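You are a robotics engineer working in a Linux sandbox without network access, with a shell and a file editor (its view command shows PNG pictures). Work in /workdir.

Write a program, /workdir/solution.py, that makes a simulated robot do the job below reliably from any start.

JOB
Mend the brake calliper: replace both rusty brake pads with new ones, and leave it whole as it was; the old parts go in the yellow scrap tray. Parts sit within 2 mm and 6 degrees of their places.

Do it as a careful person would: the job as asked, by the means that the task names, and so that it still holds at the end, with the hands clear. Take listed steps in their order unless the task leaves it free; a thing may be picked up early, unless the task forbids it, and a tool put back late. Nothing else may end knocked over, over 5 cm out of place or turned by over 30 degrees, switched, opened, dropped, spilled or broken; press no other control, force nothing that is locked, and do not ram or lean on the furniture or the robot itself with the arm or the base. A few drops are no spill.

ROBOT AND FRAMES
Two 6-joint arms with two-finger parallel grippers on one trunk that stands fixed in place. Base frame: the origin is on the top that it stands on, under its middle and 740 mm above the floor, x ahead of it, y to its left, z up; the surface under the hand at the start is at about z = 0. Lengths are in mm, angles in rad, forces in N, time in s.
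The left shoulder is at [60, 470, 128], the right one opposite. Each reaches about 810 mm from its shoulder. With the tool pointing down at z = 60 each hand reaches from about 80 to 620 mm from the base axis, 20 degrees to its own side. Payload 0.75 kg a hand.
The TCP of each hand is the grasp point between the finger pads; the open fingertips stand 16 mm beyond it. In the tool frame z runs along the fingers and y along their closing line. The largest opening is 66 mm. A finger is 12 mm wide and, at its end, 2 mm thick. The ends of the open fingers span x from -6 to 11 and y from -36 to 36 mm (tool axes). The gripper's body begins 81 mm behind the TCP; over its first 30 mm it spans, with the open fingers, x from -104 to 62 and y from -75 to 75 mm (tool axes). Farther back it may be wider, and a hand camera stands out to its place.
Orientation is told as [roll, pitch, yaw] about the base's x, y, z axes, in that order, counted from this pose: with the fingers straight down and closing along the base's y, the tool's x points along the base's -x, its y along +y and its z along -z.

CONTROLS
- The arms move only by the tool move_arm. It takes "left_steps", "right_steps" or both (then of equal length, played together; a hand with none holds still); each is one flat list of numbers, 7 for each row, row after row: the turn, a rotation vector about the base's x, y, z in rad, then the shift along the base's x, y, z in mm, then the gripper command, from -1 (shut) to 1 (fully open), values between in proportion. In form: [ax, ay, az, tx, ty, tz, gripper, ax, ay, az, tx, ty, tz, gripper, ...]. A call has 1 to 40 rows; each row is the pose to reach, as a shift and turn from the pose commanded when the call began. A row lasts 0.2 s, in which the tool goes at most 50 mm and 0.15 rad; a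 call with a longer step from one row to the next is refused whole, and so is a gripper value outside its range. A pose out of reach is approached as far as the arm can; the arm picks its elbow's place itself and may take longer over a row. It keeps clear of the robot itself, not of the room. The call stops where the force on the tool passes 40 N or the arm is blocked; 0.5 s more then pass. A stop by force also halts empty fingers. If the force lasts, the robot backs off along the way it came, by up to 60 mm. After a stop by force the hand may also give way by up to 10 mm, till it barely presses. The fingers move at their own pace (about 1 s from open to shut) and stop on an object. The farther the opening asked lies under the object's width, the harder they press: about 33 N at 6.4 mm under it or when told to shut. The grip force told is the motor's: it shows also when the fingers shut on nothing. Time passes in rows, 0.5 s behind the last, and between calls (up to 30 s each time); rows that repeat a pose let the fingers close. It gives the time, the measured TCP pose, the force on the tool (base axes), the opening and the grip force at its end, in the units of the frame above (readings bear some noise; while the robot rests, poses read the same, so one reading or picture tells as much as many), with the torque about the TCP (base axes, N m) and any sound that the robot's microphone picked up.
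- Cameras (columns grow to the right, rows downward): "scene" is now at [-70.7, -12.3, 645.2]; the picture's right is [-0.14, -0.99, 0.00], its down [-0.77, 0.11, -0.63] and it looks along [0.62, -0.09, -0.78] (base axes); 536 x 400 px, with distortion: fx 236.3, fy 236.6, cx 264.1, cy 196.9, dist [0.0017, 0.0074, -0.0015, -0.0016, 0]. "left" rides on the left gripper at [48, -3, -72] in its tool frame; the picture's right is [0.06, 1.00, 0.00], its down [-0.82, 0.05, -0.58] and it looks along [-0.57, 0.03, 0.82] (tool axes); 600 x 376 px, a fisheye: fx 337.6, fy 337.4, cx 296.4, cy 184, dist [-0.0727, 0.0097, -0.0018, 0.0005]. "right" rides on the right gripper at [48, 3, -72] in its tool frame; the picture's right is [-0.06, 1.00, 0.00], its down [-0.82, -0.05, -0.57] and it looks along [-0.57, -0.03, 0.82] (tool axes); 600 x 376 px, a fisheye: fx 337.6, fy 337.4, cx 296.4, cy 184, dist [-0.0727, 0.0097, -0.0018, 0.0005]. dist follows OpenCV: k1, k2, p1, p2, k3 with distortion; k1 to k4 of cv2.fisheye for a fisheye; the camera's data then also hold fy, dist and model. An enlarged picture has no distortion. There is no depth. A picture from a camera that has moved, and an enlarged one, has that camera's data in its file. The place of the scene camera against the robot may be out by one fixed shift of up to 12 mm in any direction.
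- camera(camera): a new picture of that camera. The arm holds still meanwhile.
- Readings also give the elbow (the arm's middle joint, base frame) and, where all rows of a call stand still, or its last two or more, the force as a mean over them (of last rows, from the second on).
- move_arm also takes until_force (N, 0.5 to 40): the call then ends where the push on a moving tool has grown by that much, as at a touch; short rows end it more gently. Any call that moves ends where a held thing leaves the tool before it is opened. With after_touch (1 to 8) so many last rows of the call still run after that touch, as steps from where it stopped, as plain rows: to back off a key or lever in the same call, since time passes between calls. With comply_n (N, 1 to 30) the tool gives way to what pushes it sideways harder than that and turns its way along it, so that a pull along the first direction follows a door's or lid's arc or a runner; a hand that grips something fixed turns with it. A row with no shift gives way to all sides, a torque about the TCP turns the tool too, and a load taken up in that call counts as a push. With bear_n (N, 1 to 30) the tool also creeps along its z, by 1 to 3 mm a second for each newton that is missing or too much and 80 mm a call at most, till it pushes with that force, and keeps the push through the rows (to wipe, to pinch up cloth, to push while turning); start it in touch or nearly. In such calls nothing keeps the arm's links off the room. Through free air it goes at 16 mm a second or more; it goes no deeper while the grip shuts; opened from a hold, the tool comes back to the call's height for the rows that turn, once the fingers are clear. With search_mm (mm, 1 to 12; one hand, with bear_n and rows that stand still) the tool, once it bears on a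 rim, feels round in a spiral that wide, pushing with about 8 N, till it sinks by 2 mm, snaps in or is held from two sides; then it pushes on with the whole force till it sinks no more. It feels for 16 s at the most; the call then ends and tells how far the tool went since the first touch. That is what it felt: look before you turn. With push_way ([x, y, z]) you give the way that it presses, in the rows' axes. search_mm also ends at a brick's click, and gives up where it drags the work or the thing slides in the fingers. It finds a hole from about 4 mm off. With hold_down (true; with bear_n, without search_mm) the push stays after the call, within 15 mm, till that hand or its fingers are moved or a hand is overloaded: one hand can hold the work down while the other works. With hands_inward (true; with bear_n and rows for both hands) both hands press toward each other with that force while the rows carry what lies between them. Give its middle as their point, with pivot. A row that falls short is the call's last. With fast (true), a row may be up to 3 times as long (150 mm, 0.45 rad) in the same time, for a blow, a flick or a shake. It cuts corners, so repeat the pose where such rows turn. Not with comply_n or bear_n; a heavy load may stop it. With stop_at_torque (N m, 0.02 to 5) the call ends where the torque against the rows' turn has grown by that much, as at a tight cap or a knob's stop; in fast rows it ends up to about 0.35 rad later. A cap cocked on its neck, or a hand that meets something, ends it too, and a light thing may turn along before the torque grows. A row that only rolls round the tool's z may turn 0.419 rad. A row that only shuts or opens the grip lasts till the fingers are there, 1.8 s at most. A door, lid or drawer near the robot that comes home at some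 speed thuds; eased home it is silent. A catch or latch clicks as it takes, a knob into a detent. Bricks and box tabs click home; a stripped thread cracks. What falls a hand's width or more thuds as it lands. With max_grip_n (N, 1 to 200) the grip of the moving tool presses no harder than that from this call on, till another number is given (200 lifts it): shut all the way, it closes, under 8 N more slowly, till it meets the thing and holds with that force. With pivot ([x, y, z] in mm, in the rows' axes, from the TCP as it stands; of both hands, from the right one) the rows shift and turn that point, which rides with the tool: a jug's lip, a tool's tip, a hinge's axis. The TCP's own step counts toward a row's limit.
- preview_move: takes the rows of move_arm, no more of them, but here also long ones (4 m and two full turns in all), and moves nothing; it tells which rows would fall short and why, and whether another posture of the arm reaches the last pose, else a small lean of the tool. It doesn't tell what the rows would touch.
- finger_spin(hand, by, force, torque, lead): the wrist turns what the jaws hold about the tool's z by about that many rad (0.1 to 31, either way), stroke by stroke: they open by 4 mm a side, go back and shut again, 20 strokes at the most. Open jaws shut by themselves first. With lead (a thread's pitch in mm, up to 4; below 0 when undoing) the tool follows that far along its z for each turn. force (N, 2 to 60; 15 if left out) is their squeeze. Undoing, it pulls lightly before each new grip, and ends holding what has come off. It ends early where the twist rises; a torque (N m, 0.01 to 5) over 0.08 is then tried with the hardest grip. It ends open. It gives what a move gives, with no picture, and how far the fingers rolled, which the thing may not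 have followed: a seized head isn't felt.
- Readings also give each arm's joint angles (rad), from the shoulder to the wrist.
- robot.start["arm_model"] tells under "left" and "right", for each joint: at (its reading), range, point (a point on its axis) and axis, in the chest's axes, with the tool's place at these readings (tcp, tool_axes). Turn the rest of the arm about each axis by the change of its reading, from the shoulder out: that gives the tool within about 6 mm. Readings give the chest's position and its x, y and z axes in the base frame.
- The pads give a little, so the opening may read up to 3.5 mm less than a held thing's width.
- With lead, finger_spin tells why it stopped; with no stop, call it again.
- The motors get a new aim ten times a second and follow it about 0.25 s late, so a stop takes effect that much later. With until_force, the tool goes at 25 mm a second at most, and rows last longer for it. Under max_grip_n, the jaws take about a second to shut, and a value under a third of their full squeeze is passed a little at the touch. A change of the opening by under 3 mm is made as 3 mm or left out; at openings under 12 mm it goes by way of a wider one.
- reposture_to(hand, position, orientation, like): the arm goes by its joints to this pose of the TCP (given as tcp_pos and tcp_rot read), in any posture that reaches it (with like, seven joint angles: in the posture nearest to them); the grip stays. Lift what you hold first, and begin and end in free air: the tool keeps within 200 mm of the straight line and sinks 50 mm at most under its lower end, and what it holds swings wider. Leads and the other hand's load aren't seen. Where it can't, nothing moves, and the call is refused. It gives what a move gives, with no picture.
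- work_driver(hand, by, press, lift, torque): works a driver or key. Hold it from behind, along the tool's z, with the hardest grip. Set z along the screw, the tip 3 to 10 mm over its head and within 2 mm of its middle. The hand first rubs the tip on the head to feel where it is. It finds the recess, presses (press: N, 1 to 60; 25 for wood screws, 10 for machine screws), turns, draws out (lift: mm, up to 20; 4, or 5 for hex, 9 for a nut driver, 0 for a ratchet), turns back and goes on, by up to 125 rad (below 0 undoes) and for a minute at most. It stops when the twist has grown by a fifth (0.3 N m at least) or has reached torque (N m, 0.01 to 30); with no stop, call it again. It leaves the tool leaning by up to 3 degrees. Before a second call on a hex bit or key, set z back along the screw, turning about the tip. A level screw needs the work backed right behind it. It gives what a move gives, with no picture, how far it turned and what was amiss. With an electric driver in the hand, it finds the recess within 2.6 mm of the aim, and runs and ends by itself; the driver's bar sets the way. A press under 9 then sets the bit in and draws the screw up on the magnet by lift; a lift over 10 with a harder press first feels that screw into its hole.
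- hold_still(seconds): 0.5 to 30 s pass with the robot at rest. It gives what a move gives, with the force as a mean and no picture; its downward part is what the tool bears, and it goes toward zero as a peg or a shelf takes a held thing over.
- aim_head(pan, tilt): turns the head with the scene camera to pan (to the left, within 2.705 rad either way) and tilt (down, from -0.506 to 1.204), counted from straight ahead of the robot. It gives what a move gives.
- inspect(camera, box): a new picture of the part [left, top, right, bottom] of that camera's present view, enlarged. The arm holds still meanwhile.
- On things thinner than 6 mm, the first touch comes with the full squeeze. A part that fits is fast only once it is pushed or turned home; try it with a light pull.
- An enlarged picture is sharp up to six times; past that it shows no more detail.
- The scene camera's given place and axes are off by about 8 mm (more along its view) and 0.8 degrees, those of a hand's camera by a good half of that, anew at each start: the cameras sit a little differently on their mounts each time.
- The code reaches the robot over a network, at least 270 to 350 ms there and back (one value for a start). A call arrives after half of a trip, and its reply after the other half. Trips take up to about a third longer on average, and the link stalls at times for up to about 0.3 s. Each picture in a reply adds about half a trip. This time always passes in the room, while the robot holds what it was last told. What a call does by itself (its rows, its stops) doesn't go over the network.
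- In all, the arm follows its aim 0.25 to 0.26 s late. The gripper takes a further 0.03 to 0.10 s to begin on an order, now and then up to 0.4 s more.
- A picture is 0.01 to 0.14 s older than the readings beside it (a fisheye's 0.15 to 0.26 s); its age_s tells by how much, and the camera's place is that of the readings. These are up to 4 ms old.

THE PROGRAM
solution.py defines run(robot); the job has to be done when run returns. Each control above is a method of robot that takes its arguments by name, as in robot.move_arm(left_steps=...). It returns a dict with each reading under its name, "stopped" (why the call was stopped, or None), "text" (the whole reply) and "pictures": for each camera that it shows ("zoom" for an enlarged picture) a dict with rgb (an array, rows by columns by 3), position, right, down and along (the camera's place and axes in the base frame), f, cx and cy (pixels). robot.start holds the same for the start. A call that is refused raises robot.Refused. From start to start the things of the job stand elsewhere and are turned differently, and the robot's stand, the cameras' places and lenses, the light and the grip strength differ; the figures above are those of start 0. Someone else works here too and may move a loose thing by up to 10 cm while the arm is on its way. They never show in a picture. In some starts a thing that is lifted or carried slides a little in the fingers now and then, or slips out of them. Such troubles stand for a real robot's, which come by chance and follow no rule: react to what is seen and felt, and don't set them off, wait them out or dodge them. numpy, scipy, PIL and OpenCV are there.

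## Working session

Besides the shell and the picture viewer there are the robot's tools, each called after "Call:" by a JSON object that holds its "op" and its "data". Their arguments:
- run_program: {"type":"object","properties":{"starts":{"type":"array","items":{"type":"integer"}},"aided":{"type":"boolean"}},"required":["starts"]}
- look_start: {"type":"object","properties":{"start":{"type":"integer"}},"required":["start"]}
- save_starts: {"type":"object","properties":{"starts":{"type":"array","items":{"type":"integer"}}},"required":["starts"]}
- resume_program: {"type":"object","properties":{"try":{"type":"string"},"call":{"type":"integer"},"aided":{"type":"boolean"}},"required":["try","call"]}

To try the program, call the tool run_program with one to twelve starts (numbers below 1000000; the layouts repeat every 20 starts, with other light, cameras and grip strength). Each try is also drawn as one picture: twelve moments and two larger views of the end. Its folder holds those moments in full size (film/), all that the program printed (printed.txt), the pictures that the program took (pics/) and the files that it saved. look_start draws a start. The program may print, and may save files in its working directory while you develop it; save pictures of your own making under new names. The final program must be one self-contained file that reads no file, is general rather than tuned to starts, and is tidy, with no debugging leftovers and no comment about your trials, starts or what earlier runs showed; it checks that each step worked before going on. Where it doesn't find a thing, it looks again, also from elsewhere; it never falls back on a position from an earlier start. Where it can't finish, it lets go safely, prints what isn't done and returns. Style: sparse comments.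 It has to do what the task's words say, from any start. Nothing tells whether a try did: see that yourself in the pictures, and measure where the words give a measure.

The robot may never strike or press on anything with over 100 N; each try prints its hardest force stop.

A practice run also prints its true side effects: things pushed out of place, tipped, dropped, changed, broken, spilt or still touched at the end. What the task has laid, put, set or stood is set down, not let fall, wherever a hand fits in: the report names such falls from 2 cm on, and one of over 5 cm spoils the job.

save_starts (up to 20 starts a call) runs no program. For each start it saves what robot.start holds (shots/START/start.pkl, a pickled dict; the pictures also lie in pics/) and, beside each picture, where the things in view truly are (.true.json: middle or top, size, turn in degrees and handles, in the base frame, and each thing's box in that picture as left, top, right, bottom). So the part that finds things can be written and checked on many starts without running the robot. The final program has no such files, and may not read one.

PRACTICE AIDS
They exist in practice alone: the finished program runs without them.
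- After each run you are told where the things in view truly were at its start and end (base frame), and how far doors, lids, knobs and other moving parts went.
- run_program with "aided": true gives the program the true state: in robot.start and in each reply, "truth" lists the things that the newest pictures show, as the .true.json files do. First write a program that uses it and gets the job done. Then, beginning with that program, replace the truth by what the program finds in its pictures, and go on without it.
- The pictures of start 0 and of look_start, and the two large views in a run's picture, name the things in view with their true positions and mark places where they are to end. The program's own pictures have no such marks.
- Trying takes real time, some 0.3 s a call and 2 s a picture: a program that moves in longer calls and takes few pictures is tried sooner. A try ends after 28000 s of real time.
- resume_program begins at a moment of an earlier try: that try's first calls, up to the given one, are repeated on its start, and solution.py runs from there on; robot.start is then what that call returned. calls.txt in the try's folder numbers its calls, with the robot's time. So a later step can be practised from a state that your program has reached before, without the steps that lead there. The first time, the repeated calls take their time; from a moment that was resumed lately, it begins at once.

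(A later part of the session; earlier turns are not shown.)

Call:
{"op": "run_program", "data": {"starts": [9,12,11,16,8,5]}}

```text
start 9: the program ran to its end; ended at 220 s after 143 calls; force stops 0; side effects: bp worn0 is still touched; picture: runs/011_start9/film.png
truly, at the start (base frame, mm): new brake pad middle [290.0, -73.0, 31.0], turned 91.0 degrees; new brake pad middle [292.0, -121.0, 31.0], turned -89.0 degrees; pad pin middle [245.0, 73.0, 81.0], turned -90.0 degrees; rusty brake pad middle [245.0, 86.0, 66.0], turned 90.0 degrees; rusty brake pad middle [245.0, 74.0, 66.0], turned -90.0 degrees; yellow scrap tray top [225.0, 300.0, 4.0], turned -90.0 degrees; leaflet middle [467.0, -115.0, 133.0], turned -84.0 degrees; pad stand middle [291.0, -97.0, 10.0], turned -89.0 degrees; scrap tray middle [225.0, 300.0, 14.0], turned -90.0 degrees; pin rest middle [175.0, -106.0, 7.0], turned -90.0 degrees
truly, at the end (base frame, mm): new brake pad middle [290.0, -73.0, 31.0], turned 91.0 degrees; new brake pad middle [292.0, -121.0, 31.0], turned -89.0 degrees; pad pin middle [178.0, -103.0, 16.0], turned -180.0 degrees; rusty brake pad middle [227.0, 268.0, 119.0], turned 90.0 degrees; rusty brake pad middle [245.0, 74.0, 66.0], turned -90.0 degrees; yellow scrap tray top [225.0, 300.0, 4.0], turned -90.0 degrees; scrap tray middle [225.0, 300.0, 14.0], turned -90.0 degrees; roller weight middle [254.0, -466.0, 16.0], turned -180.0 degrees; roller weight middle [196.0, -466.0, 16.0], turned 0.0 degrees; roller weight middle [254.0, -510.0, 16.0], turned -180.0 degrees; roller weight middle [196.0, -510.0, 16.0], turned 0.0 degrees; slide guide middle [323.0, -450.0, 9.0], turned 0.0 degrees; roller board middle [225.0, -510.0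, 4.0], turned -90.0 degrees; slide guide middle [323.0, -500.0, 9.0], turned 0.0 degrees; roller weight middle [254.0, -554.0, 16.0], turned -180.0 degrees; roller weight middle [196.0, -554.0, 16.0], turned 0.0 degrees
    5.6 141. ] F [ 0.   3.4 -3.3] w 19.6
   103 rusty pad True 0.86 at [  2.2   9.  104.9] [   0.2    3.4 -179.7] in hand [ -0.1  -9.6 -35. ] [-12.2  -0.2   0.2]
 105 l scrap tray True 0.85 tip [ -2.8 -16.3 115.3] F [-0.7 -1.6  2.4] w 19.6
   105 rusty pad True 0.77 at [ -2.8 -14.4  77.7] [  -0.3   -0.6 -179.8] in hand [ -0.  -10.  -36.3] [-12.   -0.2   0.3]
 107 l scrap tray True 0.94 tip [  0.4 -39.   58.8] F [-2.5  5.6 -1.5] w 19.6
   107 rusty pad True 0.82 at [  1.2 -16.2  30.1] [ -0.4 -55.8 170.7] in hand [ -0.4  -6.8 -36.1] [-8.3 -0.2  0.2]
   TROUBLE 108 the left hand met something
== recover 108
== scrap 111
 113 l scrap tray True 0.99 tip [ -1.3 -11.2 115.8] F [ 2.8 -4.4 -0.7] w 19.6
   113 rusty pad True 0.90 at [ -1.3 -10.2  79.3] [   0.5   -1.  -179.4] in hand [  0.4  -6.4 -36. ] [-7.9 -0.2  0.3]
 115 l scrap tray True 0.96 tip [  0.3 -34.4  61.4] F [-3.3  5.1 -1.2] w 19.6
   115 rusty pad True 0.83 at [ 1.2 -9.8 33.8] [ -0.1 -61.2 168.5] in hand [ -0.5  -6.5 -36.4] [-8.3 -0.2  0.2]
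   TROUBLE 116 the left hand met something
== recover 116
== scrap 119
 121 l scrap tray True 0.97 tip [ -1.9  -9.5 115.4] F [-1.  -0.4  3.1] w 19.6
   121 rusty pad True 0.83 at [-1.6 -7.7 77.3] [  -0.3   -0.1 -179.7] in hand [ -0.3  -7.3 -37.5] [-8.1 -0.3  0.1]
 123 l scrap tray True 0.94 tip [ -0.2 -35.3  59.8] F [-0.7  6.  -1.1] w 19.6
   123 rusty pad True 0.82 at [  1.2 -10.2  32.8] [ -1.  -62.  168.6] in hand [ -0.8  -7.  -36.2] [-8.4 -0.2  0.2]
   TROUBLE 124 the left hand met something
== recover 124
== scrap 127
 129 l scrap tray True 0.97 tip [ -0.5 -10.4 113.5] F [ 2.4 -4.1  0.4] w 19.6
   129 rusty pad True 0.88 at [-0.7 -8.8 76.9] [  -0.    -1.  -179.3] in hand [  0.4  -7.  -36. ] [-7.8 -0.4  0.3]
 131 l scrap tray True 0.96 tip [ -0.4 -35.3  61.2] F [-3.1  6.8 -0.3] w 19.6
   131 rusty pad True 0.83 at [  0.8 -11.4  33. ] [ -0.3 -58.8 169.4] in hand [ -0.8  -5.4 -36.6] [-6.5 -0.1  0.3]
   TROUBLE 132 the left hand met something
== recover 132
== scrap 135
 137 l scrap tray True 0.98 tip [ -1.8 -10.  114.6] F [ 3.4 -5.1  1.2] w 19.6
   137 rusty pad True 0.91 at [-1.7 -9.4 77.4] [   0.1   -0.6 -179.2] in hand [  0.1  -4.6 -36.9] [-5.8 -0.2  0.3]
 139 l scrap tray True 0.95 tip [ -0.  -35.2  62.7] F [-2.2  5.5 -1.1] w 19.6
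   139 rusty pad True 0.86 at [  0.9 -10.6  35. ] [ -0.3 -61.2 168.4] in hand [ -0.4  -5.2 -36.7] [-6.3 -0.2  0.3]
   TROUBLE 140 the left hand met something
== recover 140
Not done: the left hand met something
calls 143 pictures 51

start 12: the program ran to its end; ended at 439 s after 320 calls; force stops 0; side effects: none; picture: runs/011_start12/film.png
truly, at the start (base frame, mm): new brake pad middle [370.0, -291.0, 31.0], turned 81.0 degrees; new brake pad middle [362.0, -338.0, 31.0], turned -99.0 degrees; pad pin middle [345.0, -77.0, 81.0], turned -90.0 degrees; rusty brake pad middle [345.0, -64.0, 66.0], turned 90.0 degrees; rusty brake pad middle [345.0, -76.0, 66.0], turned -90.0 degrees; yellow scrap tray top [325.0, 150.0, 4.0], turned -90.0 degrees; scrap tray middle [325.0, 150.0, 14.0], turned -90.0 degrees; pin rest middle [275.0, -256.0, 7.0], turned -90.0 degrees; pad stand middle [366.0, -314.0, 10.0], turned -99.0 degrees; leaflet middle [590.0, -93.0, 133.0], turned -84.0 degrees
truly, at the end (base frame, mm): new brake pad middle [345.0, -64.0, 66.0], turned 90.0 degrees; new brake pad middle [344.0, -76.0, 66.0], turned -90.0 degrees; pad pin middle [345.0, -77.0, 81.0], turned 4.0 degrees; rusty brake pad middle [324.0, 108.0, 8.0], turned 147.0 degrees; rusty brake pad middle [324.0, 178.0, 8.0], turned -82.0 degrees; yellow scrap tray top [325.0, 150.0, 4.0], turned -90.0 degrees; pad stand middle [366.0, -314.0, 10.0], turned -100.0 degrees; pin rest middle [278.0, -255.0, 7.0], turned -90.0 degrees; spring bolt middle [255.0, 635.0, 15.0], turned -90.0 degrees; roller weight middle [296.0, -616.0, 16.0], turned 0.0 degrees; spring bolt middle [295.0, 635.0, 15.0], turned -90.0 degrees; spring bolt middle [335.0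, 635.0, 15.0], turned -90.0 degrees; bolt block middle [315.0, 635.0, 8.0], turned -90.0 degrees; roller weight middle [354.0, -616.0, 16.0], turned -180.0 degrees; roller weight middle [296.0, -660.0, 16.0], turned 0.0 degrees; spring bolt middle [375.0, 635.0, 15.0], turned -90.0 degrees
] err [ 0.2 -1.3  0.2] F [-3.9 -5.8  0.8] w 10.8
     294 push [ 0.  1. -0.] went [ 0.1  1.1 -0.3] err [ 0.3 -3.9 -0.1] F [ -9.1 -12.6  -0.4] w 10.8
     295 push [ 0.   4.1 -0. ] went [ 0.   3.8 -0.3] err [ 0.3 -1.2 -0.3] F [ -5.  -10.9   0.6] w 10.8
     296 push [ 0.   5.1 -0. ] went [-0.1  2.4  0.1] err [ 0.1 -2.6 -0.2] F [ -6.8 -16.1  -0.9] w 10.8
     297 push [ 0.   7.2 -0. ] went [0.3 0.9 0. ] err [ 0.4 -4.1 -0.2] F [ -5.2 -17.1   2.6] w 10.8
   298 pad pin True 0.82 at [  0.2 -41.8  80.9] [-0.9  0.5  0.9] in hand [-0.5 12.1 -0.4] [-12.3  -0.2   0.6]
     299 push [ 0.  10.7 -0. ] went [-0.3  1.  -1.8] err [-0.  -4.  -1.8] F [  4.6 -11.3   4.1] w 10.9
   300 pad pin True 0.81 at [  0.1 -40.9  79.5] [0.3 0.1 0.8] in hand [-0.4 12.   0. ] [-11.2  -0.2   1.1]
     301 push [ 0.1 14.  -0. ] went [-0.8  0.2  0.5] err [-0.6 -4.8 -1.1] F [ -7.2 -25.3   0.3] w 10.8
   302 pad pin True 0.83 at [ -0.5 -40.5  79.7] [ 0.4  0.1 -0. ] in hand [-0.2 12.2 -0.1] [-10.3  -0.1   0.7]
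     303 push [ 0.1 17.7 -0.1] went [-0.5  5.2  0.5] err [-1.   0.2 -0.9] F [ -3.4 -23.2  -4. ] w 10.8
   304 pad pin True 0.79 at [ -1.1 -35.1  80.2] [ 0.1 -0.  -0.7] in hand [-0.2 12.3 -0.1] [-10.2   0.1  -0.2]
     305 push [ 0.1 17.4 -0.1] went [0.8 7.9 0. ] err [-0.5  2.9 -0.8] F [ -5. -23.  -3.] w 10.8
   306 pad pin True 0.82 at [ -0.4 -27.5  80.3] [-0.2 -0.5 -0. ] in hand [-0.1 12.1  0.1] [-10.3  -0.   -0.4]
   SOUND 307 snap
     307 push [ 0.1 15.3 -0. ] went [ 0.3  5.3 -0.1] err [-0.2  0.3 -0.8] F [ -5.8 -22.5  -2.5] w 10.8
   308 pad pin True 0.88 at [ -0.3 -22.1  80.1] [-0.2 -0.8  0.5] in hand [-0.1 12.2 -0.1] [-10.4  -0.2  -0.5]
     309 push [ 0.1 15.  -0. ] went [0.2 1.1 0.2] err [ 0.  -3.9 -0.7] F [ -9.  -28.3   0.9] w 10.8
   310 pad pin True 0.82 at [ -0.4 -21.3  79.9] [-0.5 -0.3  0.3] in hand [-0.5 11.8 -0.3] [-10.4  -0.1  -0.4]
     311 push [ 0.1 18.3 -0.1] went [-0.   0.1 -0.2] err [-0.4 -4.9 -1.2] F [ -9.8 -33.4   0.6] w 10.8
   312 pad pin True 0.82 at [ -0.3 -20.7  79.3] [-0.4 -0.3  0.3] in hand [-0.4 12.2 -0.6] [-9.8  0.  -0.3]
     313 push [0. 0. 0.] went [ 0.3  0.2 -0.2] err [ 0.3  0.2 -0.2] F [-4.3 -4.4 -0.9] w 10.8
 314 r calliper True 0.73 tip [  0.7 -32.8  77.6] F [-4.3 -4.4 -0.9] w 10.8
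   315 pad pin True 0.80 at [  0.1 -20.8  78.8] [-0.5 -0.3  0.3] in hand [-0.4 12.  -0.7] [-9.7 -0.  -0.5]
 318 r calliper True 0.66 tip [  2.  -32.6 104.1] F [-0.1  0.2 -4. ] w 22.8
   319 pad pin True 0.78 at [  0.1 -22.5  81.5] [-0.5 -0.3  0.5]
calls 320 pictures 105

start 11: the program ran to its end; ended at 277 s after 188 calls; force stops 0; side effects: bp pad0 is still touched; picture: runs/011_start11/film.png
truly, at the start (base frame, mm): new brake pad middle [367.0, -190.0, 31.0], turned 98.0 degrees; new brake pad middle [374.0, -238.0, 31.0], turned -82.0 degrees; pad pin middle [345.0, 23.0, 81.0], turned -90.0 degrees; rusty brake pad middle [345.0, 36.0, 66.0], turned 90.0 degrees; rusty brake pad middle [345.0, 24.0, 66.0], turned -90.0 degrees; yellow scrap tray top [325.0, 250.0, 4.0], turned -90.0 degrees; scrap tray middle [325.0, 250.0, 14.0], turned -90.0 degrees; pin rest middle [275.0, -156.0, 7.0], turned -90.0 degrees; pad stand middle [371.0, -214.0, 10.0], turned -82.0 degrees; leaflet middle [568.0, -98.0, 133.0], turned -89.0 degrees
truly, at the end (base frame, mm): new brake pad middle [370.0, -187.0, 131.0], turned 99.0 degrees; new brake pad middle [374.0, -238.0, 31.0], turned -82.0 degrees; pad pin middle [277.0, -153.0, 16.0], turned -180.0 degrees; rusty brake pad middle [326.0, 208.0, 8.0], turned -20.0 degrees; rusty brake pad middle [326.0, 275.0, 8.0], turned -117.0 degrees; yellow scrap tray top [325.0, 250.0, 4.0], turned -90.0 degrees; pad stand middle [370.0, -215.0, 10.0], turned -82.0 degrees; pin rest middle [275.0, -156.0, 7.0], turned -90.0 degrees; leaflet middle [568.0, -98.0, 133.0], turned -89.0 degrees; scrap tray middle [325.0, 250.0, 14.0], turned -90.0 degrees; slide guide middle [423.0, -500.0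, 9.0], turned 0.0 degrees; roller weight middle [354.0, -516.0, 16.0], turned -180.0 degrees; roller weight middle [296.0, -516.0, 16.0], turned 0.0 degrees; spring bolt middle [255.0, 735.0, 15.0], turned -90.0 degrees; spring bolt middle [295.0, 735.0, 15.0], turned -90.0 degrees; spring bolt middle [335.0, 735.0, 15.0], turned -90.0 degrees
F [-0.1 -0.3 -5.4] w 19.4
     147 push [0.  0.  3.7] went [ 0.5 -0.4 12.4] err [ 2.1 -1.4  2.4] F [-0.7  1.5 -5.2] w 19.4
     148 push [0. 0. 0.] went [-0.2 -0.4  0.7] err [-0.2 -0.4  0.7] F [ 0.   0.8 -2. ] w 19.4
 149 l calliper True 0.64 tip [  1.7 -10.6 144.8] F [ 0.   0.8 -2. ] w 19.4
   149 rusty pad True 0.71 at [  2.2 -13.1 109. ] [-1.9 -0.   0.2] in hand [ -0.5  -3.8 -35.6] [ -0.   12.9 179.5]
 151 l scrap tray True 0.91 tip [  0.1 -55.  116.4] F [ 0.3 -0.8  2.7] w 19.4
   151 rusty pad True 0.45 0.45 0.45 0.45 0.45 at [ -0.1 -53.2  80.4] [ -0.4  -0.2 179.7] in hand [ -0.4  -3.6 -35.9] [ -0.1  13.4 179.4]
 153 l scrap tray True 0.95 tip [  0.5 -32.9  62.1] F [-4.1  5.5 -0.9] w 19.4
   153 rusty pad True 0.78 at [ -0.8 -54.9  34. ] [  0.8  61.9 168.3] in hand [ -1.1  -3.9 -35.5] [  0.4  13.6 179.5]
 157 l scrap tray True 0.95 tip [  0.  -33.7  86.7] F [-0.5  0.3 -4.8] w 31.5
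   157 rusty pad True 0.20 0.62 at [  0.2 -49.4   3.8] [  -0.8 -111.6 -140.7]
== fit_pad 158
 160 r pad stand True 0.05 0.84 tip [ -2.2 -27.2  88.6] F [ 0.2 -0.4  2.2] w 32.8
   160 new pad True 0.82 at [  0.1 -29.1   5.9] [-2.3 -0.2  0. ]
 166 r pad stand True 0.94 tip [  0.9 -25.9  63.9] F [ 0.   0.1 -4.9] w 32.8
   166 new pad True 0.95 at [  0.  -29.1   5.9] [-2.3 -0.2  0. ]
 170 r pad stand True 0.93 tip [  0.1 -25.8  42.5] F [-4.8 -3.5  0.2] w 32.8
   170 new pad True 0.95 at [  0.1 -29.1   6. ] [-2.4 -0.3  0. ]
 172 r pad stand True 0.95 tip [ -0.3 -25.9  42.5] F [-1.8 -0.9  2.3] w 19.6
   172 new pad True 0.94 at [ -1.  -29.3   5.9] [-2.3 -0.2 -0. ] in hand [  0.7  -3.  -36.6] [  -0.3  -12.1 -179.6]
     173 push [0. 0. 0.] went [-0.6 -0.9  6.6] err [-0.6 -0.9 -3.4] F [-0.3 -0.2 -5.1] w 19.6
     174 push [0.  0.  2.7] went [1.1 1.2 9.7] err [ 0.6  0.3 -0.3] F [ 0.4 -0.7 -5.5] w 19.6
     175 push [0. 0. 3.] went [-0.5  0.5 10.2] err [0.1 0.8 0.2] F [-0.3 -0.3 -5. ] w 19.6
     176 push [0. 0. 0.] went [ 0.5 -0.1  0.5] err [ 0.5 -0.1  0.5] F [ 2.7  2.6 -2. ] w 19.6
   TROUBLE 176 the right hand cannot reach [353.  36. 140.]
== recover 176
== fit_pad 179
   TROUBLE 179 the right hand cannot reach [353.  36. 140.]
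== recover 179
== fit_pad 182
   TROUBLE 182 the right hand cannot reach [353.  36. 140.]
== recover 182
== fit_pad 184
   TROUBLE 184 the right hand cannot reach [353.  36. 140.]
== recover 184
== fit_pad 186
   TROUBLE 186 the right hand cannot reach [353.  36. 140.]
== recover 186
Not done: the right hand cannot reach [353.  36. 140.]
calls 188 pictures 60

start 16: the program ran to its end; ended at 292 s after 217 calls; force stops 0; side effects: none; picture: runs/011_start16/film.png
truly, at the start (base frame, mm): new brake pad middle [169.0, -279.0, 31.0], turned 122.0 degrees; new brake pad middle [194.0, -319.0, 31.0], turned -58.0 degrees; pad pin middle [145.0, -77.0, 81.0], turned -90.0 degrees; rusty brake pad middle [145.0, -64.0, 66.0], turned 90.0 degrees; rusty brake pad middle [145.0, -76.0, 66.0], turned -90.0 degrees; yellow scrap tray top [125.0, 150.0, 4.0], turned -90.0 degrees; pad stand middle [181.0, -299.0, 10.0], turned -58.0 degrees; spring bolt middle [175.0, 635.0, 15.0], turned -90.0 degrees; slide guide middle [224.0, -600.0, 9.0], turned 0.0 degrees; spring bolt middle [135.0, 635.0, 15.0], turned -90.0 degrees; roller weight middle [154.0, -616.0, 16.0], turned -180.0 degrees; pin rest middle [75.0, -256.0, 7.0], turned -90.0 degrees; bolt block middle [115.0, 635.0, 8.0], turned -90.0 degrees; spring bolt middle [95.0, 635.0, 15.0], turned -90.0 degrees; slide guide middle [224.0, -650.0, 9.0], turned 0.0 degrees; roller weight middle [97.0, -616.0, 16.0], turned 0.0 degrees
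truly, at the end (base frame, mm): new brake pad middle [169.0, -279.0, 31.0], turned 122.0 degrees; new brake pad middle [194.0, -319.0, 31.0], turned -58.0 degrees; pad pin middle [74.0, -250.0, 16.0], turned -2.0 degrees; rusty brake pad middle [126.0, 103.0, 8.0], turned -59.0 degrees; rusty brake pad middle [126.0, 174.0, 8.0], turned -155.0 degrees; yellow scrap tray top [125.0, 150.0, 4.0], turned -90.0 degrees; scrap tray middle [125.0, 150.0, 14.0], turned -90.0 degrees; pad stand middle [181.0, -299.0, 10.0], turned -58.0 degrees; slide guide middle [224.0, -600.0, 9.0], turned 0.0 degrees; roller weight middle [154.0, -616.0, 16.0], turned -180.0 degrees; pin rest middle [74.0, -256.0, 7.0], turned -90.0 degrees; roller weight middle [97.0, -616.0, 16.0], turned 0.0 degrees; slide guide middle [224.0, -650.0, 9.0], turned 0.0 degrees; roller weight middle [154.0, -660.0, 16.0], turned -180.0 degrees; roller board middle [125.0, -660.0, 4.0], turned -90.0 degrees; slide guide middle [224.0, -700.0, 9.0], turned 0.0 degrees
179.4]
     133 push [0. 0. 0.] went [-0.5  1.4  5.3] err [-0.5  1.4 -4.7] F [ 0.7 -1.  -5.6] w 19.4
     134 push [0.  0.  3.7] went [ 0.1 -2.3 13.8] err [-0.4 -0.9  3.8] F [ 0.8 -8.5 -2.2] w 19.5
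     135 push [0.  0.  0.7] went [0.3 1.  9. ] err [-0.1  0.1 -1. ] F [ 0.8 -1.8 -4.4] w 19.4
     136 push [0.  0.  1.5] went [ 0.1 -0.9 11.6] err [ 0.  -0.9  1.6] F [-0.3  1.3 -4.7] w 19.4
     137 push [0.  0.  0.2] went [-0.2  0.5  8. ] err [-0.2 -0.4 -2. ] F [-0.7  2.4 -5.2] w 19.4
     138 push [0.  0.  1.8] went [ 0.6 -1.1 12.2] err [ 0.4 -1.5  2.2] F [-0.1 -4.6 -2.1] w 19.4
     139 push [0. 0. 0.] went [-0.6  1.1 -0.2] err [-0.6  1.1 -0.2] F [-1.   2.  -3.3] w 19.4
 140 l calliper True 0.67 tip [ -0.7  -9.2 138.8] F [-1.   2.  -3.3] w 19.4
   140 rusty pad True 0.74 at [ -0.  -10.2 100.1] [-0.  -0.3  0. ] in hand [ -0.5  -5.8 -38.3] [  -0.2  -15.8 -179.2]
 143 l scrap tray True 0.66 tip [  0.6 -57.3 113. ] F [-1.3 -1.6  2.4] w 19.4
   143 rusty pad True 0.57 0.57 0.57 0.58 0.57 at [  0.6 -55.8  73.8] [   0.     1.3 -179.7] in hand [  0.   -5.9 -38.8] [   0.   -15.8 -179.2]
 145 l scrap tray True 0.81 tip [ -0.2 -25.9  62. ] F [ 0.1  7.4 -1.3] w 19.4
   145 rusty pad True 0.83 at [ -0.3 -50.   31.8] [ -0.7  61.3 168. ] in hand [ -0.1  -5.8 -38.3] [  -0.1  -15.9 -179.2]
 149 l scrap tray True 0.73 tip [ -1.4 -29.5  88.6] F [-0.2  0.7 -4.1] w 31.4
   149 rusty pad False 0.30 0.47 at [  0.  -55.    3.9] [ -0.  127.2 127.3]
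   TROUBLE 149 the rusty pad is not where it was
== recover 149
== scrap 152
 166 l scrap tray True 0.74 tip [ 12.4 -54.1 143.6] F [ 2.2 -0.8  3.1] w 31.4
   166 rusty pad False 0.31 0.41 at [  0.  -55.    3.9] [ -0.  127.2 127.3]
   TROUBLE 166 the rusty pad is not where it was
== recover 166
== scrap 168
 182 l scrap tray True 0.78 tip [ 19.3 -55.8 139.2] F [-1.  -0.9  4. ] w 31.4
   182 rusty pad False 0.32 0.40 at [  0.  -55.    3.9] [ -0.  127.2 127.3]
   TROUBLE 182 the rusty pad is not where it was
== recover 182
== scrap 185
 199 l scrap tray True 0.78 tip [ 19.  -58.  141.4] F [ 2.3 -5.1 -2.8] w 31.4
   199 rusty pad False 0.33 0.40 at [  0.  -55.    3.9] [ -0.  127.2 127.3]
   TROUBLE 199 the rusty pad is not where it was
== recover 199
== scrap 201
 215 l scrap tray True 0.79 tip [ 18.9 -58.  141.8] F [ 0.9 -0.3  4.9] w 31.4
   215 rusty pad False 0.32 0.40 at [  0.  -55.    3.9] [ -0.  127.2 127.3]
   TROUBLE 215 the rusty pad is not where it was
== recover 215
Not done: the rusty pad is not where it was
calls 217 pictures 53

start 8: the program ran to its end; ended at 447 s after 336 calls; force stops 0; side effects: none; picture: runs/011_start8/film.png
truly, at the start (base frame, mm): new brake pad middle [333.0, -120.0, 31.0], turned 126.0 degrees; new brake pad middle [361.0, -159.0, 31.0], turned -54.0 degrees; pad pin middle [295.0, 23.0, 81.0], turned -90.0 degrees; rusty brake pad middle [295.0, 36.0, 66.0], turned 90.0 degrees; rusty brake pad middle [295.0, 24.0, 66.0], turned -90.0 degrees; yellow scrap tray top [275.0, 250.0, 4.0], turned -90.0 degrees; scrap tray middle [275.0, 250.0, 14.0], turned -90.0 degrees; pad stand middle [347.0, -139.0, 10.0], turned -54.0 degrees; pin rest middle [225.0, -156.0, 7.0], turned -90.0 degrees;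 leaflet middle [558.0, -65.0, 133.0], turned -92.0 degrees; slide guide middle [373.0, -500.0, 9.0], turned 0.0 degrees
truly, at the end (base frame, mm): new brake pad middle [295.0, 36.0, 65.0], turned 90.0 degrees; new brake pad middle [295.0, 24.0, 66.0], turned -90.0 degrees; pad pin middle [295.0, 23.0, 81.0], turned -180.0 degrees; rusty brake pad middle [275.0, 208.0, 8.0], turned 100.0 degrees; rusty brake pad middle [275.0, 279.0, 8.0], turned -95.0 degrees; yellow scrap tray top [275.0, 250.0, 4.0], turned -90.0 degrees; roller weight middle [246.0, -516.0, 16.0], turned 0.0 degrees; roller weight middle [304.0, -516.0, 16.0], turned -180.0 degrees; roller weight middle [246.0, -560.0, 16.0], turned 0.0 degrees; roller weight middle [304.0, -560.0, 16.0], turned -180.0 degrees; roller board middle [275.0, -560.0, 4.0], turned -90.0 degrees; slide guide middle [373.0, -500.0, 9.0], turned 0.0 degrees; scrap tray middle [275.0, 250.0, 14.0], turned -90.0 degrees; roller weight middle [246.0, -604.0, 16.0], turned 0.0 degrees; roller weight middle [304.0, -604.0, 16.0], turned -180.0 degrees; slide guide middle [373.0, -550.0, 9.0], turned 0.0 degrees
8.   1. ] w 12.3
     309 push [0. 0. 0.] went [ 0.1  0.1 -0.1] err [ 0.1  0.1 -0.1] F [-1.4 -5.8  1. ] w 12.3
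 310 r calliper True 0.68 tip [  0.1 -64.1  77.8] F [-1.4 -5.8  1. ] w 12.3
   311 pad pin True 0.79 at [ -0.1 -53.4  79.9] [-0.6  1.  -0.4] in hand [ 0.9 10.9 -0.1] [-10.9  31.3  -3.5]
     312 push [ 0.  0. -0.] went [ 0.4  3.  -0.2] err [ 0.1 -2.  -1.2] F [-2.5 -8.2  0.7] w 12.3
     313 push [ 0.   1.6 -0. ] went [0.1 2.7 0.1] err [ 0.2 -2.3 -1.1] F [-2.4 -9.3  1.1] w 12.3
     314 push [ 0.   3.4 -0. ] went [0.2 4.3 0. ] err [ 0.4 -0.7 -1.1] F [ -2.  -11.9  -0.3] w 12.3
     315 push [ 0.1  3.9 -0. ] went [ 0.3  1.3 -0.8] err [ 0.7 -3.7 -1.9] F [ -3.4 -15.6   1. ] w 12.3
     316 push [ 0.1  6.8 -0. ] went [ 0.2  1.4 -0.9] err [ 0.9 -3.6 -2.8] F [ -2.3 -18.    2. ] w 12.3
     317 push [ 0.1  9.7 -0. ] went [0.1 0.4 0.1] err [ 1.  -4.6 -2.7] F [ -1.9 -22.8   1.2] w 12.3
   318 pad pin True 0.72 at [  0.9 -40.2  78.7] [1.  1.3 0.1] in hand [ 1.  10.9  0.5] [-9.  32.4 -3.3]
     319 push [ 0.2 13.4 -0. ] went [-0.4  5.9  1. ] err [ 0.4  0.9 -1.4] F [  0.7 -20.3  -1.5] w 12.3
   320 pad pin True 0.67 at [  0.4 -34.   79.4] [ 1.8 -0.1  0.9] in hand [ 0.9 11.2  0.2] [-7.6 32.4 -2.7]
     321 push [ 0.2 12.4 -0. ] went [-0.5  6.9  1.1] err [-0.   1.8 -0.8] F [ -1.1 -20.5  -1.3] w 12.3
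   322 pad pin True 0.64 at [ -0.2 -27.4  80.4] [ 0.5 -0.1  0.4] in hand [ 0.8 10.9  0.3] [-7.6 32.5 -2.3]
   SOUND 323 snap
     323 push [ 0.2 11.2 -0. ] went [ 0.1  5.9 -0. ] err [-0.1  0.9 -0.7] F [ -1.6 -20.4   0. ] w 12.3
   324 pad pin True 0.70 at [  0.4 -21.   79.5] [ 0.2  0.1 -0.1] in hand [ 0.8 11.3 -0.7] [-7.8 32.6 -2.7]
     325 push [ 0.1 10.  -0. ] went [ 0.4  0.7 -0.9] err [ 0.7 -4.3 -2.4] F [ -3.7 -27.3   1.5] w 12.3
   326 pad pin True 0.73 at [  0.9 -21.   79.5] [-0.2  0.6 -1.1] in hand [ 1.3 10.6  0.2] [-7.7 33.1 -3.3]
     327 push [ 0.2 14.1 -0. ] went [ 0.3  1.5 -0.1] err [ 0.9 -3.5 -1.6] F [ -4.7 -29.3   4. ] w 12.3
   328 pad pin True 0.75 at [  0.3 -21.5  79.8] [-0.2  0.9 -0.4] in hand [1.  8.7 1.2] [-7.5 33.8 -3.1]
     329 push [0. 0. 0.] went [ 0.2  0.2 -0. ] err [ 0.2  0.2 -0. ] F [-1.7 -8.1  1.5] w 12.3
 330 r calliper True 0.79 tip [  1.6 -30.   77.1] F [-1.7 -8.1  1.5] w 12.3
   331 pad pin True 0.78 at [  0.6 -22.   80.1] [-0.1  0.4 -0.6] in hand [1.  8.3 2. ] [-7.2 33.5 -3.4]
 334 r calliper True 0.75 tip [  1.9 -29.9  99.9] F [ 0.4 -0.1 -4.4] w 24.4
   335 pad pin True 0.71 at [  1.1 -21.6  78.8] [0.7 0.7 0.6]
calls 336 pictures 99

start 5: the program ran to its end; ended at 392 s after 295 calls; force stops 0; side effects: none; picture: runs/011_start5/film.png
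truly, at the start (base frame, mm): new brake pad middle [232.0, -201.0, 31.0], turned 109.0 degrees; new brake pad middle [248.0, -246.0, 31.0], turned -71.0 degrees; pad pin middle [195.0, -77.0, 81.0], turned -90.0 degrees; rusty brake pad middle [195.0, -64.0, 66.0], turned 90.0 degrees; rusty brake pad middle [195.0, -76.0, 66.0], turned -90.0 degrees; yellow scrap tray top [175.0, 150.0, 4.0], turned -90.0 degrees; leaflet middle [414.0, -216.0, 133.0], turned -94.0 degrees; scrap tray middle [175.0, 150.0, 14.0], turned -90.0 degrees; pad stand middle [240.0, -224.0, 10.0], turned -71.0 degrees; pin rest middle [125.0, -256.0, 7.0], turned -90.0 degrees; slide guide middle [274.0, -600.0, 9.0], turned 0.0 degrees
truly, at the end (base frame, mm): new brake pad middle [194.0, -64.0, 66.0], turned 90.0 degrees; new brake pad middle [194.0, -76.0, 66.0], turned -90.0 degrees; pad pin middle [195.0, -77.0, 81.0], turned -7.0 degrees; rusty brake pad middle [175.0, 109.0, 8.0], turned 74.0 degrees; rusty brake pad middle [176.0, 181.0, 8.0], turned -101.0 degrees; yellow scrap tray top [175.0, 150.0, 4.0], turned -90.0 degrees; slide guide middle [274.0, -600.0, 9.0], turned 0.0 degrees; roller weight middle [204.0, -616.0, 16.0], turned -180.0 degrees; pad stand middle [240.0, -223.0, 10.0], turned -71.0 degrees; spring bolt middle [225.0, 635.0, 15.0], turned -90.0 degrees; pin rest middle [125.0, -256.0, 7.0], turned -90.0 degrees; spring bolt middle [185.0, 635.0, 15.0], turned -90.0 degrees; roller weight middle [147.0, -616.0, 16.0], turned 0.0 degrees; leaflet middle [414.0, -216.0, 133.0], turned -94.0 degrees; spring bolt middle [145.0, 635.0, 15.0], turned -90.0 degrees; bolt block middle [165.0, 635.0, 8.0], turned -90.0 degrees
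-0.1 13.  -0.6] [-11.9 -28.    3.1]
     269 push [ 0.  0. -0.] went [-0.1  3.6 -1. ] err [-0.1 -1.4 -1.3] F [ 4.7  4.2 -0.3] w 12.4
     270 push [ 0.   1.2 -0. ] went [0.4 1.6 0.4] err [ 0.3 -3.4 -0.9] F [ -4.6 -11.6   2.5] w 12.4
     271 push [ 0.   3.8 -0. ] went [ 0.1  3.4 -0.5] err [ 0.4 -1.6 -1.3] F [ -3.7 -10.1   1.6] w 12.4
     272 push [ 0.   5.1 -0. ] went [-0.3  2.7 -0.7] err [ 0.1 -2.4 -2. ] F [ -1.6 -12.    2.6] w 12.4
     273 push [ 0.  7. -0.] went [ 0.3  1.1 -0.4] err [ 0.3 -3.9 -2.4] F [ -3.3 -16.6   2.5] w 12.4
     274 push [ 0.  10.1 -0. ] went [-0.3  1.   0. ] err [-0.  -4.  -2.4] F [  2.  -14.2   1.1] w 12.4
   275 pad pin True 0.62 at [  0.5 -41.2  78.8] [ 0.  -0.8  0.9] in hand [ 0.3 12.6  0.1] [-11.2 -28.6   3.7]
     276 push [ 0.  13.7 -0.1] went [-0.2  0.6  0.1] err [ 0.5 -4.4 -2.2] F [ -4.2 -24.8   3.4] w 12.4
   277 pad pin True 0.63 at [  0.1 -41.   78.9] [-0.1 -0.8  0.8] in hand [ 0.  12.1  0.3] [-10.7 -28.9   3.9]
     278 push [ 0.  17.6 -0.1] went [-0.2  5.5  0.1] err [ 0.1  0.5 -2. ] F [ -2.9 -21.9   0. ] w 12.4
   279 pad pin True 0.68 at [ -0.4 -37.   79. ] [ 1.4 -0.8 -1. ] in hand [-0.2 10.6  0.4] [ -8.7 -29.    2.5]
     280 push [ 0.  18.3 -0.1] went [0.7 8.2 0.9] err [ 0.2  3.2 -1.3] F [ -2.9 -20.4  -1. ] w 12.4
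   281 pad pin True 0.79 at [  0.5 -28.4  79.8] [ 0.4 -0.4 -0.4] in hand [ 0.1 10.9  0.5] [ -8.8 -29.    2.1]
   SOUND 282 snap
     282 push [ 0.  15.5 -0.1] went [ 0.3  6.6 -0. ] err [ 0.7  1.6 -1.3] F [ -3.1 -20.4   1.6] w 12.4
   283 pad pin True 0.74 at [  1.1 -22.1  79.9] [ 0.1 -0.6 -0.1] in hand [ 0.3 10.8  0.9] [ -8.9 -29.3   2. ]
     284 push [ 0.  14.4 -0.1] went [ 0.2  1.1 -0.2] err [ 1.3 -3.9 -1.3] F [ -4.  -25.9   4.2] w 12.4
   285 pad pin True 0.76 at [  1.5 -22.4  81. ] [ 0.4  0.1 -0.1] in hand [-0.2  9.5  2.4] [ -7.9 -29.    1.8]
     286 push [ 0.  18.6 -0.1] went [-0.2  1.9 -0.5] err [ 1.2 -3.1 -0.5] F [ -4.7 -31.4   4.3] w 12.4
   287 pad pin True 0.75 at [  1.7 -22.4  80.4] [-0.2  0.  -0.3] in hand [0.3 7.6 2.8] [ -7.9 -28.9   1.8]
     288 push [0. 0. 0.] went [-0.2 -0.2 -0.1] err [-0.2 -0.2 -0.1] F [-4.4 -8.5  3. ] w 12.4
 289 r calliper True 0.49 0.52 tip [ -1.3 -29.4  77.5] F [-4.4 -8.5  3. ] w 12.4
   290 pad pin True 0.67 at [  0.1 -21.7  80.1] [-0.5  0.6  0.3] in hand [-0.   8.   1.9] [ -8.3 -28.2   2.1]
 293 r calliper True 0.63 tip [ -0.2 -28.9 104. ] F [ 1.2  0.3 -4.2] w 24.4
   294 pad pin True 0.59 0.58 0.37 at [ -0.5 -21.9  79.5] [-1.6  0.7  1.1]
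calls 295 pictures 98
```

```bash
cd /workdir && wc -l src/*.py dev/debug.py && cat src/10_geometry.py src/20_models.py
```

```text
  132 src/10_geometry.py
   57 src/20_models.py
  218 src/30_vision.py
  180 src/40_arm.py
  143 src/50_bench.py
  287 src/60_job.py
   60 dev/debug.py
 1077 total
"""Replace the two pads of a brake calliper.

Every part is found by fitting a 3D model to the camera pictures, and the hands are steered by those fits.
Frames are 4x4 matrices, lengths are in mm.
"""
import cv2
import numpy as np
from scipy.spatial import ConvexHull
from scipy.spatial.transform import Rotation

inv, norm, rad = np.linalg.inv, np.linalg.norm, np.radians
X, Y, Z = np.eye(3)


# ---------------------------------------------------------------- frames

def frame(R, p=(0, 0, 0)):
    T = np.eye(4)
    T[:3, :3], T[:3, 3] = R, p
    return T


def shift(*p):
    return frame(np.eye(3), np.ravel(p))


def turn(v):
    return frame(Rotation.from_rotvec(v).as_matrix())


def rotvec(T):
    return Rotation.from_matrix(T[:3, :3]).as_rotvec()


def apply(T, P):
    return np.asarray(P, float) @ T[:3, :3].T + T[:3, 3]


def unit(v):
    return v / np.maximum(norm(v, axis=-1, keepdims=True), 1e-12)


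def offset(A, B):
    """Shift and turn, in the common frame, that take A to B."""
    return np.r_[B[:3, 3] - A[:3, 3], rotvec(B @ inv(A))]


def nudge(T, d):
    return frame((turn(d[3:]) @ T)[:3, :3], T[:3, 3] + d[:3])


def heading(T):
    return np.arctan2(T[1, 0], T[0, 0])


# ---------------------------------------------------------------- models

OTHER, GREEN, IRON, BLACK, STEEL, LINING, GOLD, YELLOW, RUST, RED, WOOD, MASK = range(12)
# Mean and spread of log(r/g), log(g/b) and log brightness.
COLOURS = np.array([
    [0, 0, 0, 1, 1, 1],
    [-0.28, 0.13, 4.5, 0.09, 0.09, 0.7],
    [0.03, 0.02, 4.3, 0.07, 0.08, 0.55],
    [0.01, 0.02, 3.8, 0.07, 0.08, 0.35],
    [0.00, 0.03, 5.1, 0.09, 0.11, 0.6],
    [0.05, 0.05, 4.5, 0.08, 0.09, 0.8],
    [0.21, 0.70, 4.5, 0.09, 0.22, 0.8],
    [0.18, 0.95, 5.0, 0.12, 0.45, 0.6],
    [0.36, 0.28, 4.2, 0.08, 0.10, 0.7],
    [0.95, 0.12, 4.3, 0.32, 0.17, 0.8],
    [0.18, 0.26, 4.9, 0.06, 0.08, 0.6]], np.float32)


def prism(outline, axis, lo, hi):
    outline = np.asarray(outline, float)
    return np.vstack([np.insert(outline, axis, h, 1) for h in (lo, hi)])


def box(x0, x1, y0, y1, z0, z1):
    return prism([(x0, y0), (x1, y0), (x1, y1), (x0, y1)], 2, z0, z1)


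def lathe(a, b, axis, profile, sides=24, phase=0.0):
    t = phase + np.arange(sides) * 2 * np.pi / sides
    return np.vstack([np.insert(np.c_[a + r * np.cos(t), b + r * np.sin(t)], axis, h, 1) for h, r in profile])


def mirrored(half):
    return np.vstack([half, np.multiply(half, [-1, 1])])


def rounded(hx, hy, z0, z1, r):
    ball = lathe(0, 0, 2, [(r * np.sin(a), r * np.cos(a)) for a in rad(np.arange(-90, 91, 22.5))], 16)
    return np.vstack([ball + corner for corner in box(r - hx, hx - r, r - hy, hy - r, z0 + r, z1 - r)])


class Body:
    """A union of convex solids, each (points, colour); those in `hiding` only hide what lies behind them."""

    def __init__(self, solids, hiding=()):
        self.shape, self.solids, edges = solids, [], []
        for k, (points, colour) in enumerate([*solids, *hiding]):
            hull = ConvexHull(points)
            planes = hull.equations[np.unique(hull.equations.round(4), axis=0, return_index=True)[1]]
            middle = (points.max(0) + points.min(0)) / 2
            self.solids.append((planes, colour, middle, norm(points - middle, axis=1).max()))
            for face, (corners, beside) in enumerate(zip(hull.simplices, hull.neighbors)):
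                for c, other in enumerate(beside):
                    n1, n2 = hull.equations[face, :3], hull.equations[other, :3]
                    if k < len(solids) and other > face and n1 @ n2 < 0.99999:
                        edges.append(np.r_[points[np.delete(corners, c)].ravel(), n1, n2])
        self.edges = np.array(edges)
        points = np.vstack([points for points, _ in solids])
        self.corners = box(*np.c_[points.min(0), points.max(0)].ravel())
        self.middle = self.corners.mean(0)

    def cast(self, eye, rays):
        far, colours, normals = np.full(len(rays), np.inf), np.zeros(len(rays), int), np.zeros((len(rays), 3))
        for planes, colour, middle, radius in self.solids:
            v = middle - eye
            near = np.flatnonzero(v @ v - (rays @ v) ** 2 < radius ** 2)
            slope = rays[near] @ planes[:, :3].T
            slope[np.abs(slope) < 1e-9] = 1e-9
            t = -(planes[:, :3] @ eye + planes[:, 3]) / slope
            entry = np.where(slope < 0, t, -np.inf)
            t_in, t_out = entry.max(1), np.where(slope > 0, t, np.inf).min(1)
            hit = (t_in < t_out) & (t_in > 0) & (t_in < far[near])
            k = near[hit]
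            far[k], colours[k], normals[k] = t_in[hit], colour, planes[entry[hit].argmax(1), :3]
        return far, colours, normals


def calliper_model():
    """Origin under the middle of the base plate; the pin enters along +y."""
    housing = rounded(47.2, 26, 30, 64.3, 6.9)
    solids = [(box(-64, 64, -74.1, 74.1, 0.3, 7.6), IRON),
              (lathe(-18, 40, 2, [(69, 7), (74, 7)], 6), STEEL),
              (lathe(18, 42, 2, [(68, 4), (76, 4)], 12), IRON),
              (prism(mirrored([(1.7, 40), (1.7, 61.8), (0.7, 64.4)]), 0, -38.8, 38.8), STEEL)]
    hiding = [(lathe(-18, 40, 2, [(60, 8), (69, 8)]), MASK), (box(-44, 44, -20, 20, 38, 40), OTHER),
              (box(-25, 25, -18, 18, 7, 31), IRON)]
    for s in (-1, 1):
        side, end = housing.copy(), housing.copy()
        side[:, 1] = s * np.maximum(s * side[:, 1], 14.6)
        end[:, 0] = s * np.maximum(s * end[:, 0], 42)
        solids += [(side, GOLD), (end, GOLD),
                   (lathe(0, 81, 1, [(s * 13.4, 8.55), (s * 22.55, 8.55)]), GOLD),
                   (prism(mirrored([(12, 63), (8.5, 81)]), 1, s * 13.45, s * 22.5), GOLD),
                   (lathe(s * 18, 46, 1, [(20, 16.5), (47, 16.5), (50, 13.5)]), GOLD),
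                   (lathe(s * 51.4, 47.2, 1, [(-4, 5.8), (-2, 7.8), (14.7, 7.8), (16.7, 5.8)]), GOLD)]
        solids += [(lathe(s * 53, t * 63, 2, [(7.6, 4.1), (11, 4.1)], 6), STEEL) for t in (-1, 1)]
        hiding += [(prism([(s * 44, 36), (s * 44, 54), (s * 84, 40), (s * 84, 16), (s * 70, 16)], 1, -11, -4), IRON),
                   (lathe(s * 51.4, 47.2, 1, [(16, 7), (37, 7)], 12), IRON)]
    return Body(solids, hiding)


def pad_model(colour):
    """Origin in the middle of the back's lower edge; the lining faces +y and the ear points along z."""
    solids = [(prism(mirrored([(35.2, 0), (38, 3), (38, 25), (33, 29), (10, 31)]), 1, 0, 3.6), colour),
              (prism(mirrored([(10, 25), (10, 47), (6, 51)]), 1, 0, 3.6), colour)]
    solids += [(prism([(s * 0.8, 3.6), (s * 33.4, 3.6), (s * 31.6, 8.9), (s * 0.8, 8.9)], 2, 2.4, 26), LINING)
               for s in (-1, 1)]
    return Body(solids, [(lathe(0, 41, 1, [(-0.02, 3.75), (3.62, 3.75)], 12), OTHER)])


def finger_model(opening, colour):
    """Tool axes, with the origin midway between the fingertips."""
    def part(side, near, far):
        return np.vstack([box(-4.92 - 0.366 * s, 4.92 + 0.2 * s, side * (opening / 2 - 0.14 + 0.102 * s),
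                              side * (opening / 2 + 1.56 + 0.443 * min(s, 55)), -s, -s) for s in (near, far)])
    return Body([(part(s, 0, 30), colour) for s in (-1, 1)], [(part(s, 29, 70), colour) for s in (-1, 1)])


CALLIPER, OLD_PAD, NEW_PAD = calliper_model(), pad_model(RUST), pad_model(RED)
TRAY = Body([(np.vstack([lathe(x, y, 2, [(0, 7.5), (26, 9.8), (28, 9.8)], 16)
                         for x in (-54.7, 54.7) for y in (-75.1, 75.1)]), YELLOW)])
# The pin's origin is under its head, and it points along +y.
PIN = Body([(lathe(0, 0, 1, [(-16, 6.95), (0, 6.95)], 6, np.pi / 2), STEEL),
            (lathe(0, 0, 1, [(0, 2.5), (43, 2.5), (47, 1)], 12), STEEL)])
STAND = Body([(box(-26, 26, -40, 40, 0, 6), WOOD)]
             + [(box(-26, 26, y0, y1, 6, 19.7), WOOD) for y0, y1 in ((-40, -30), (-20, 20), (30, 40))])
REST = Body([(box(-20, 20, -26, 26, 0, 4), WOOD), (box(-20, 20, -23.7, -15.7, 4, 10.5), WOOD),
             (box(-20, 20, 12.3, 20.3, 4, 14), WOOD)])

HALF_TURN = turn(Z * np.pi)
PIN_SEAT = shift(0, -22.5, 81)
PIN_ON_REST = shift(0, -12, 17.4)
PAD_SEATS = [T @ shift(0, -10.8, 40) @ turn(X * -0.02) for T in (np.eye(4), HALF_TURN)]
STAND_SLOTS = [T @ shift(0, -29.25, 6.3) @ turn(X * -0.05) for T in (np.eye(4), HALF_TURN)]
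```

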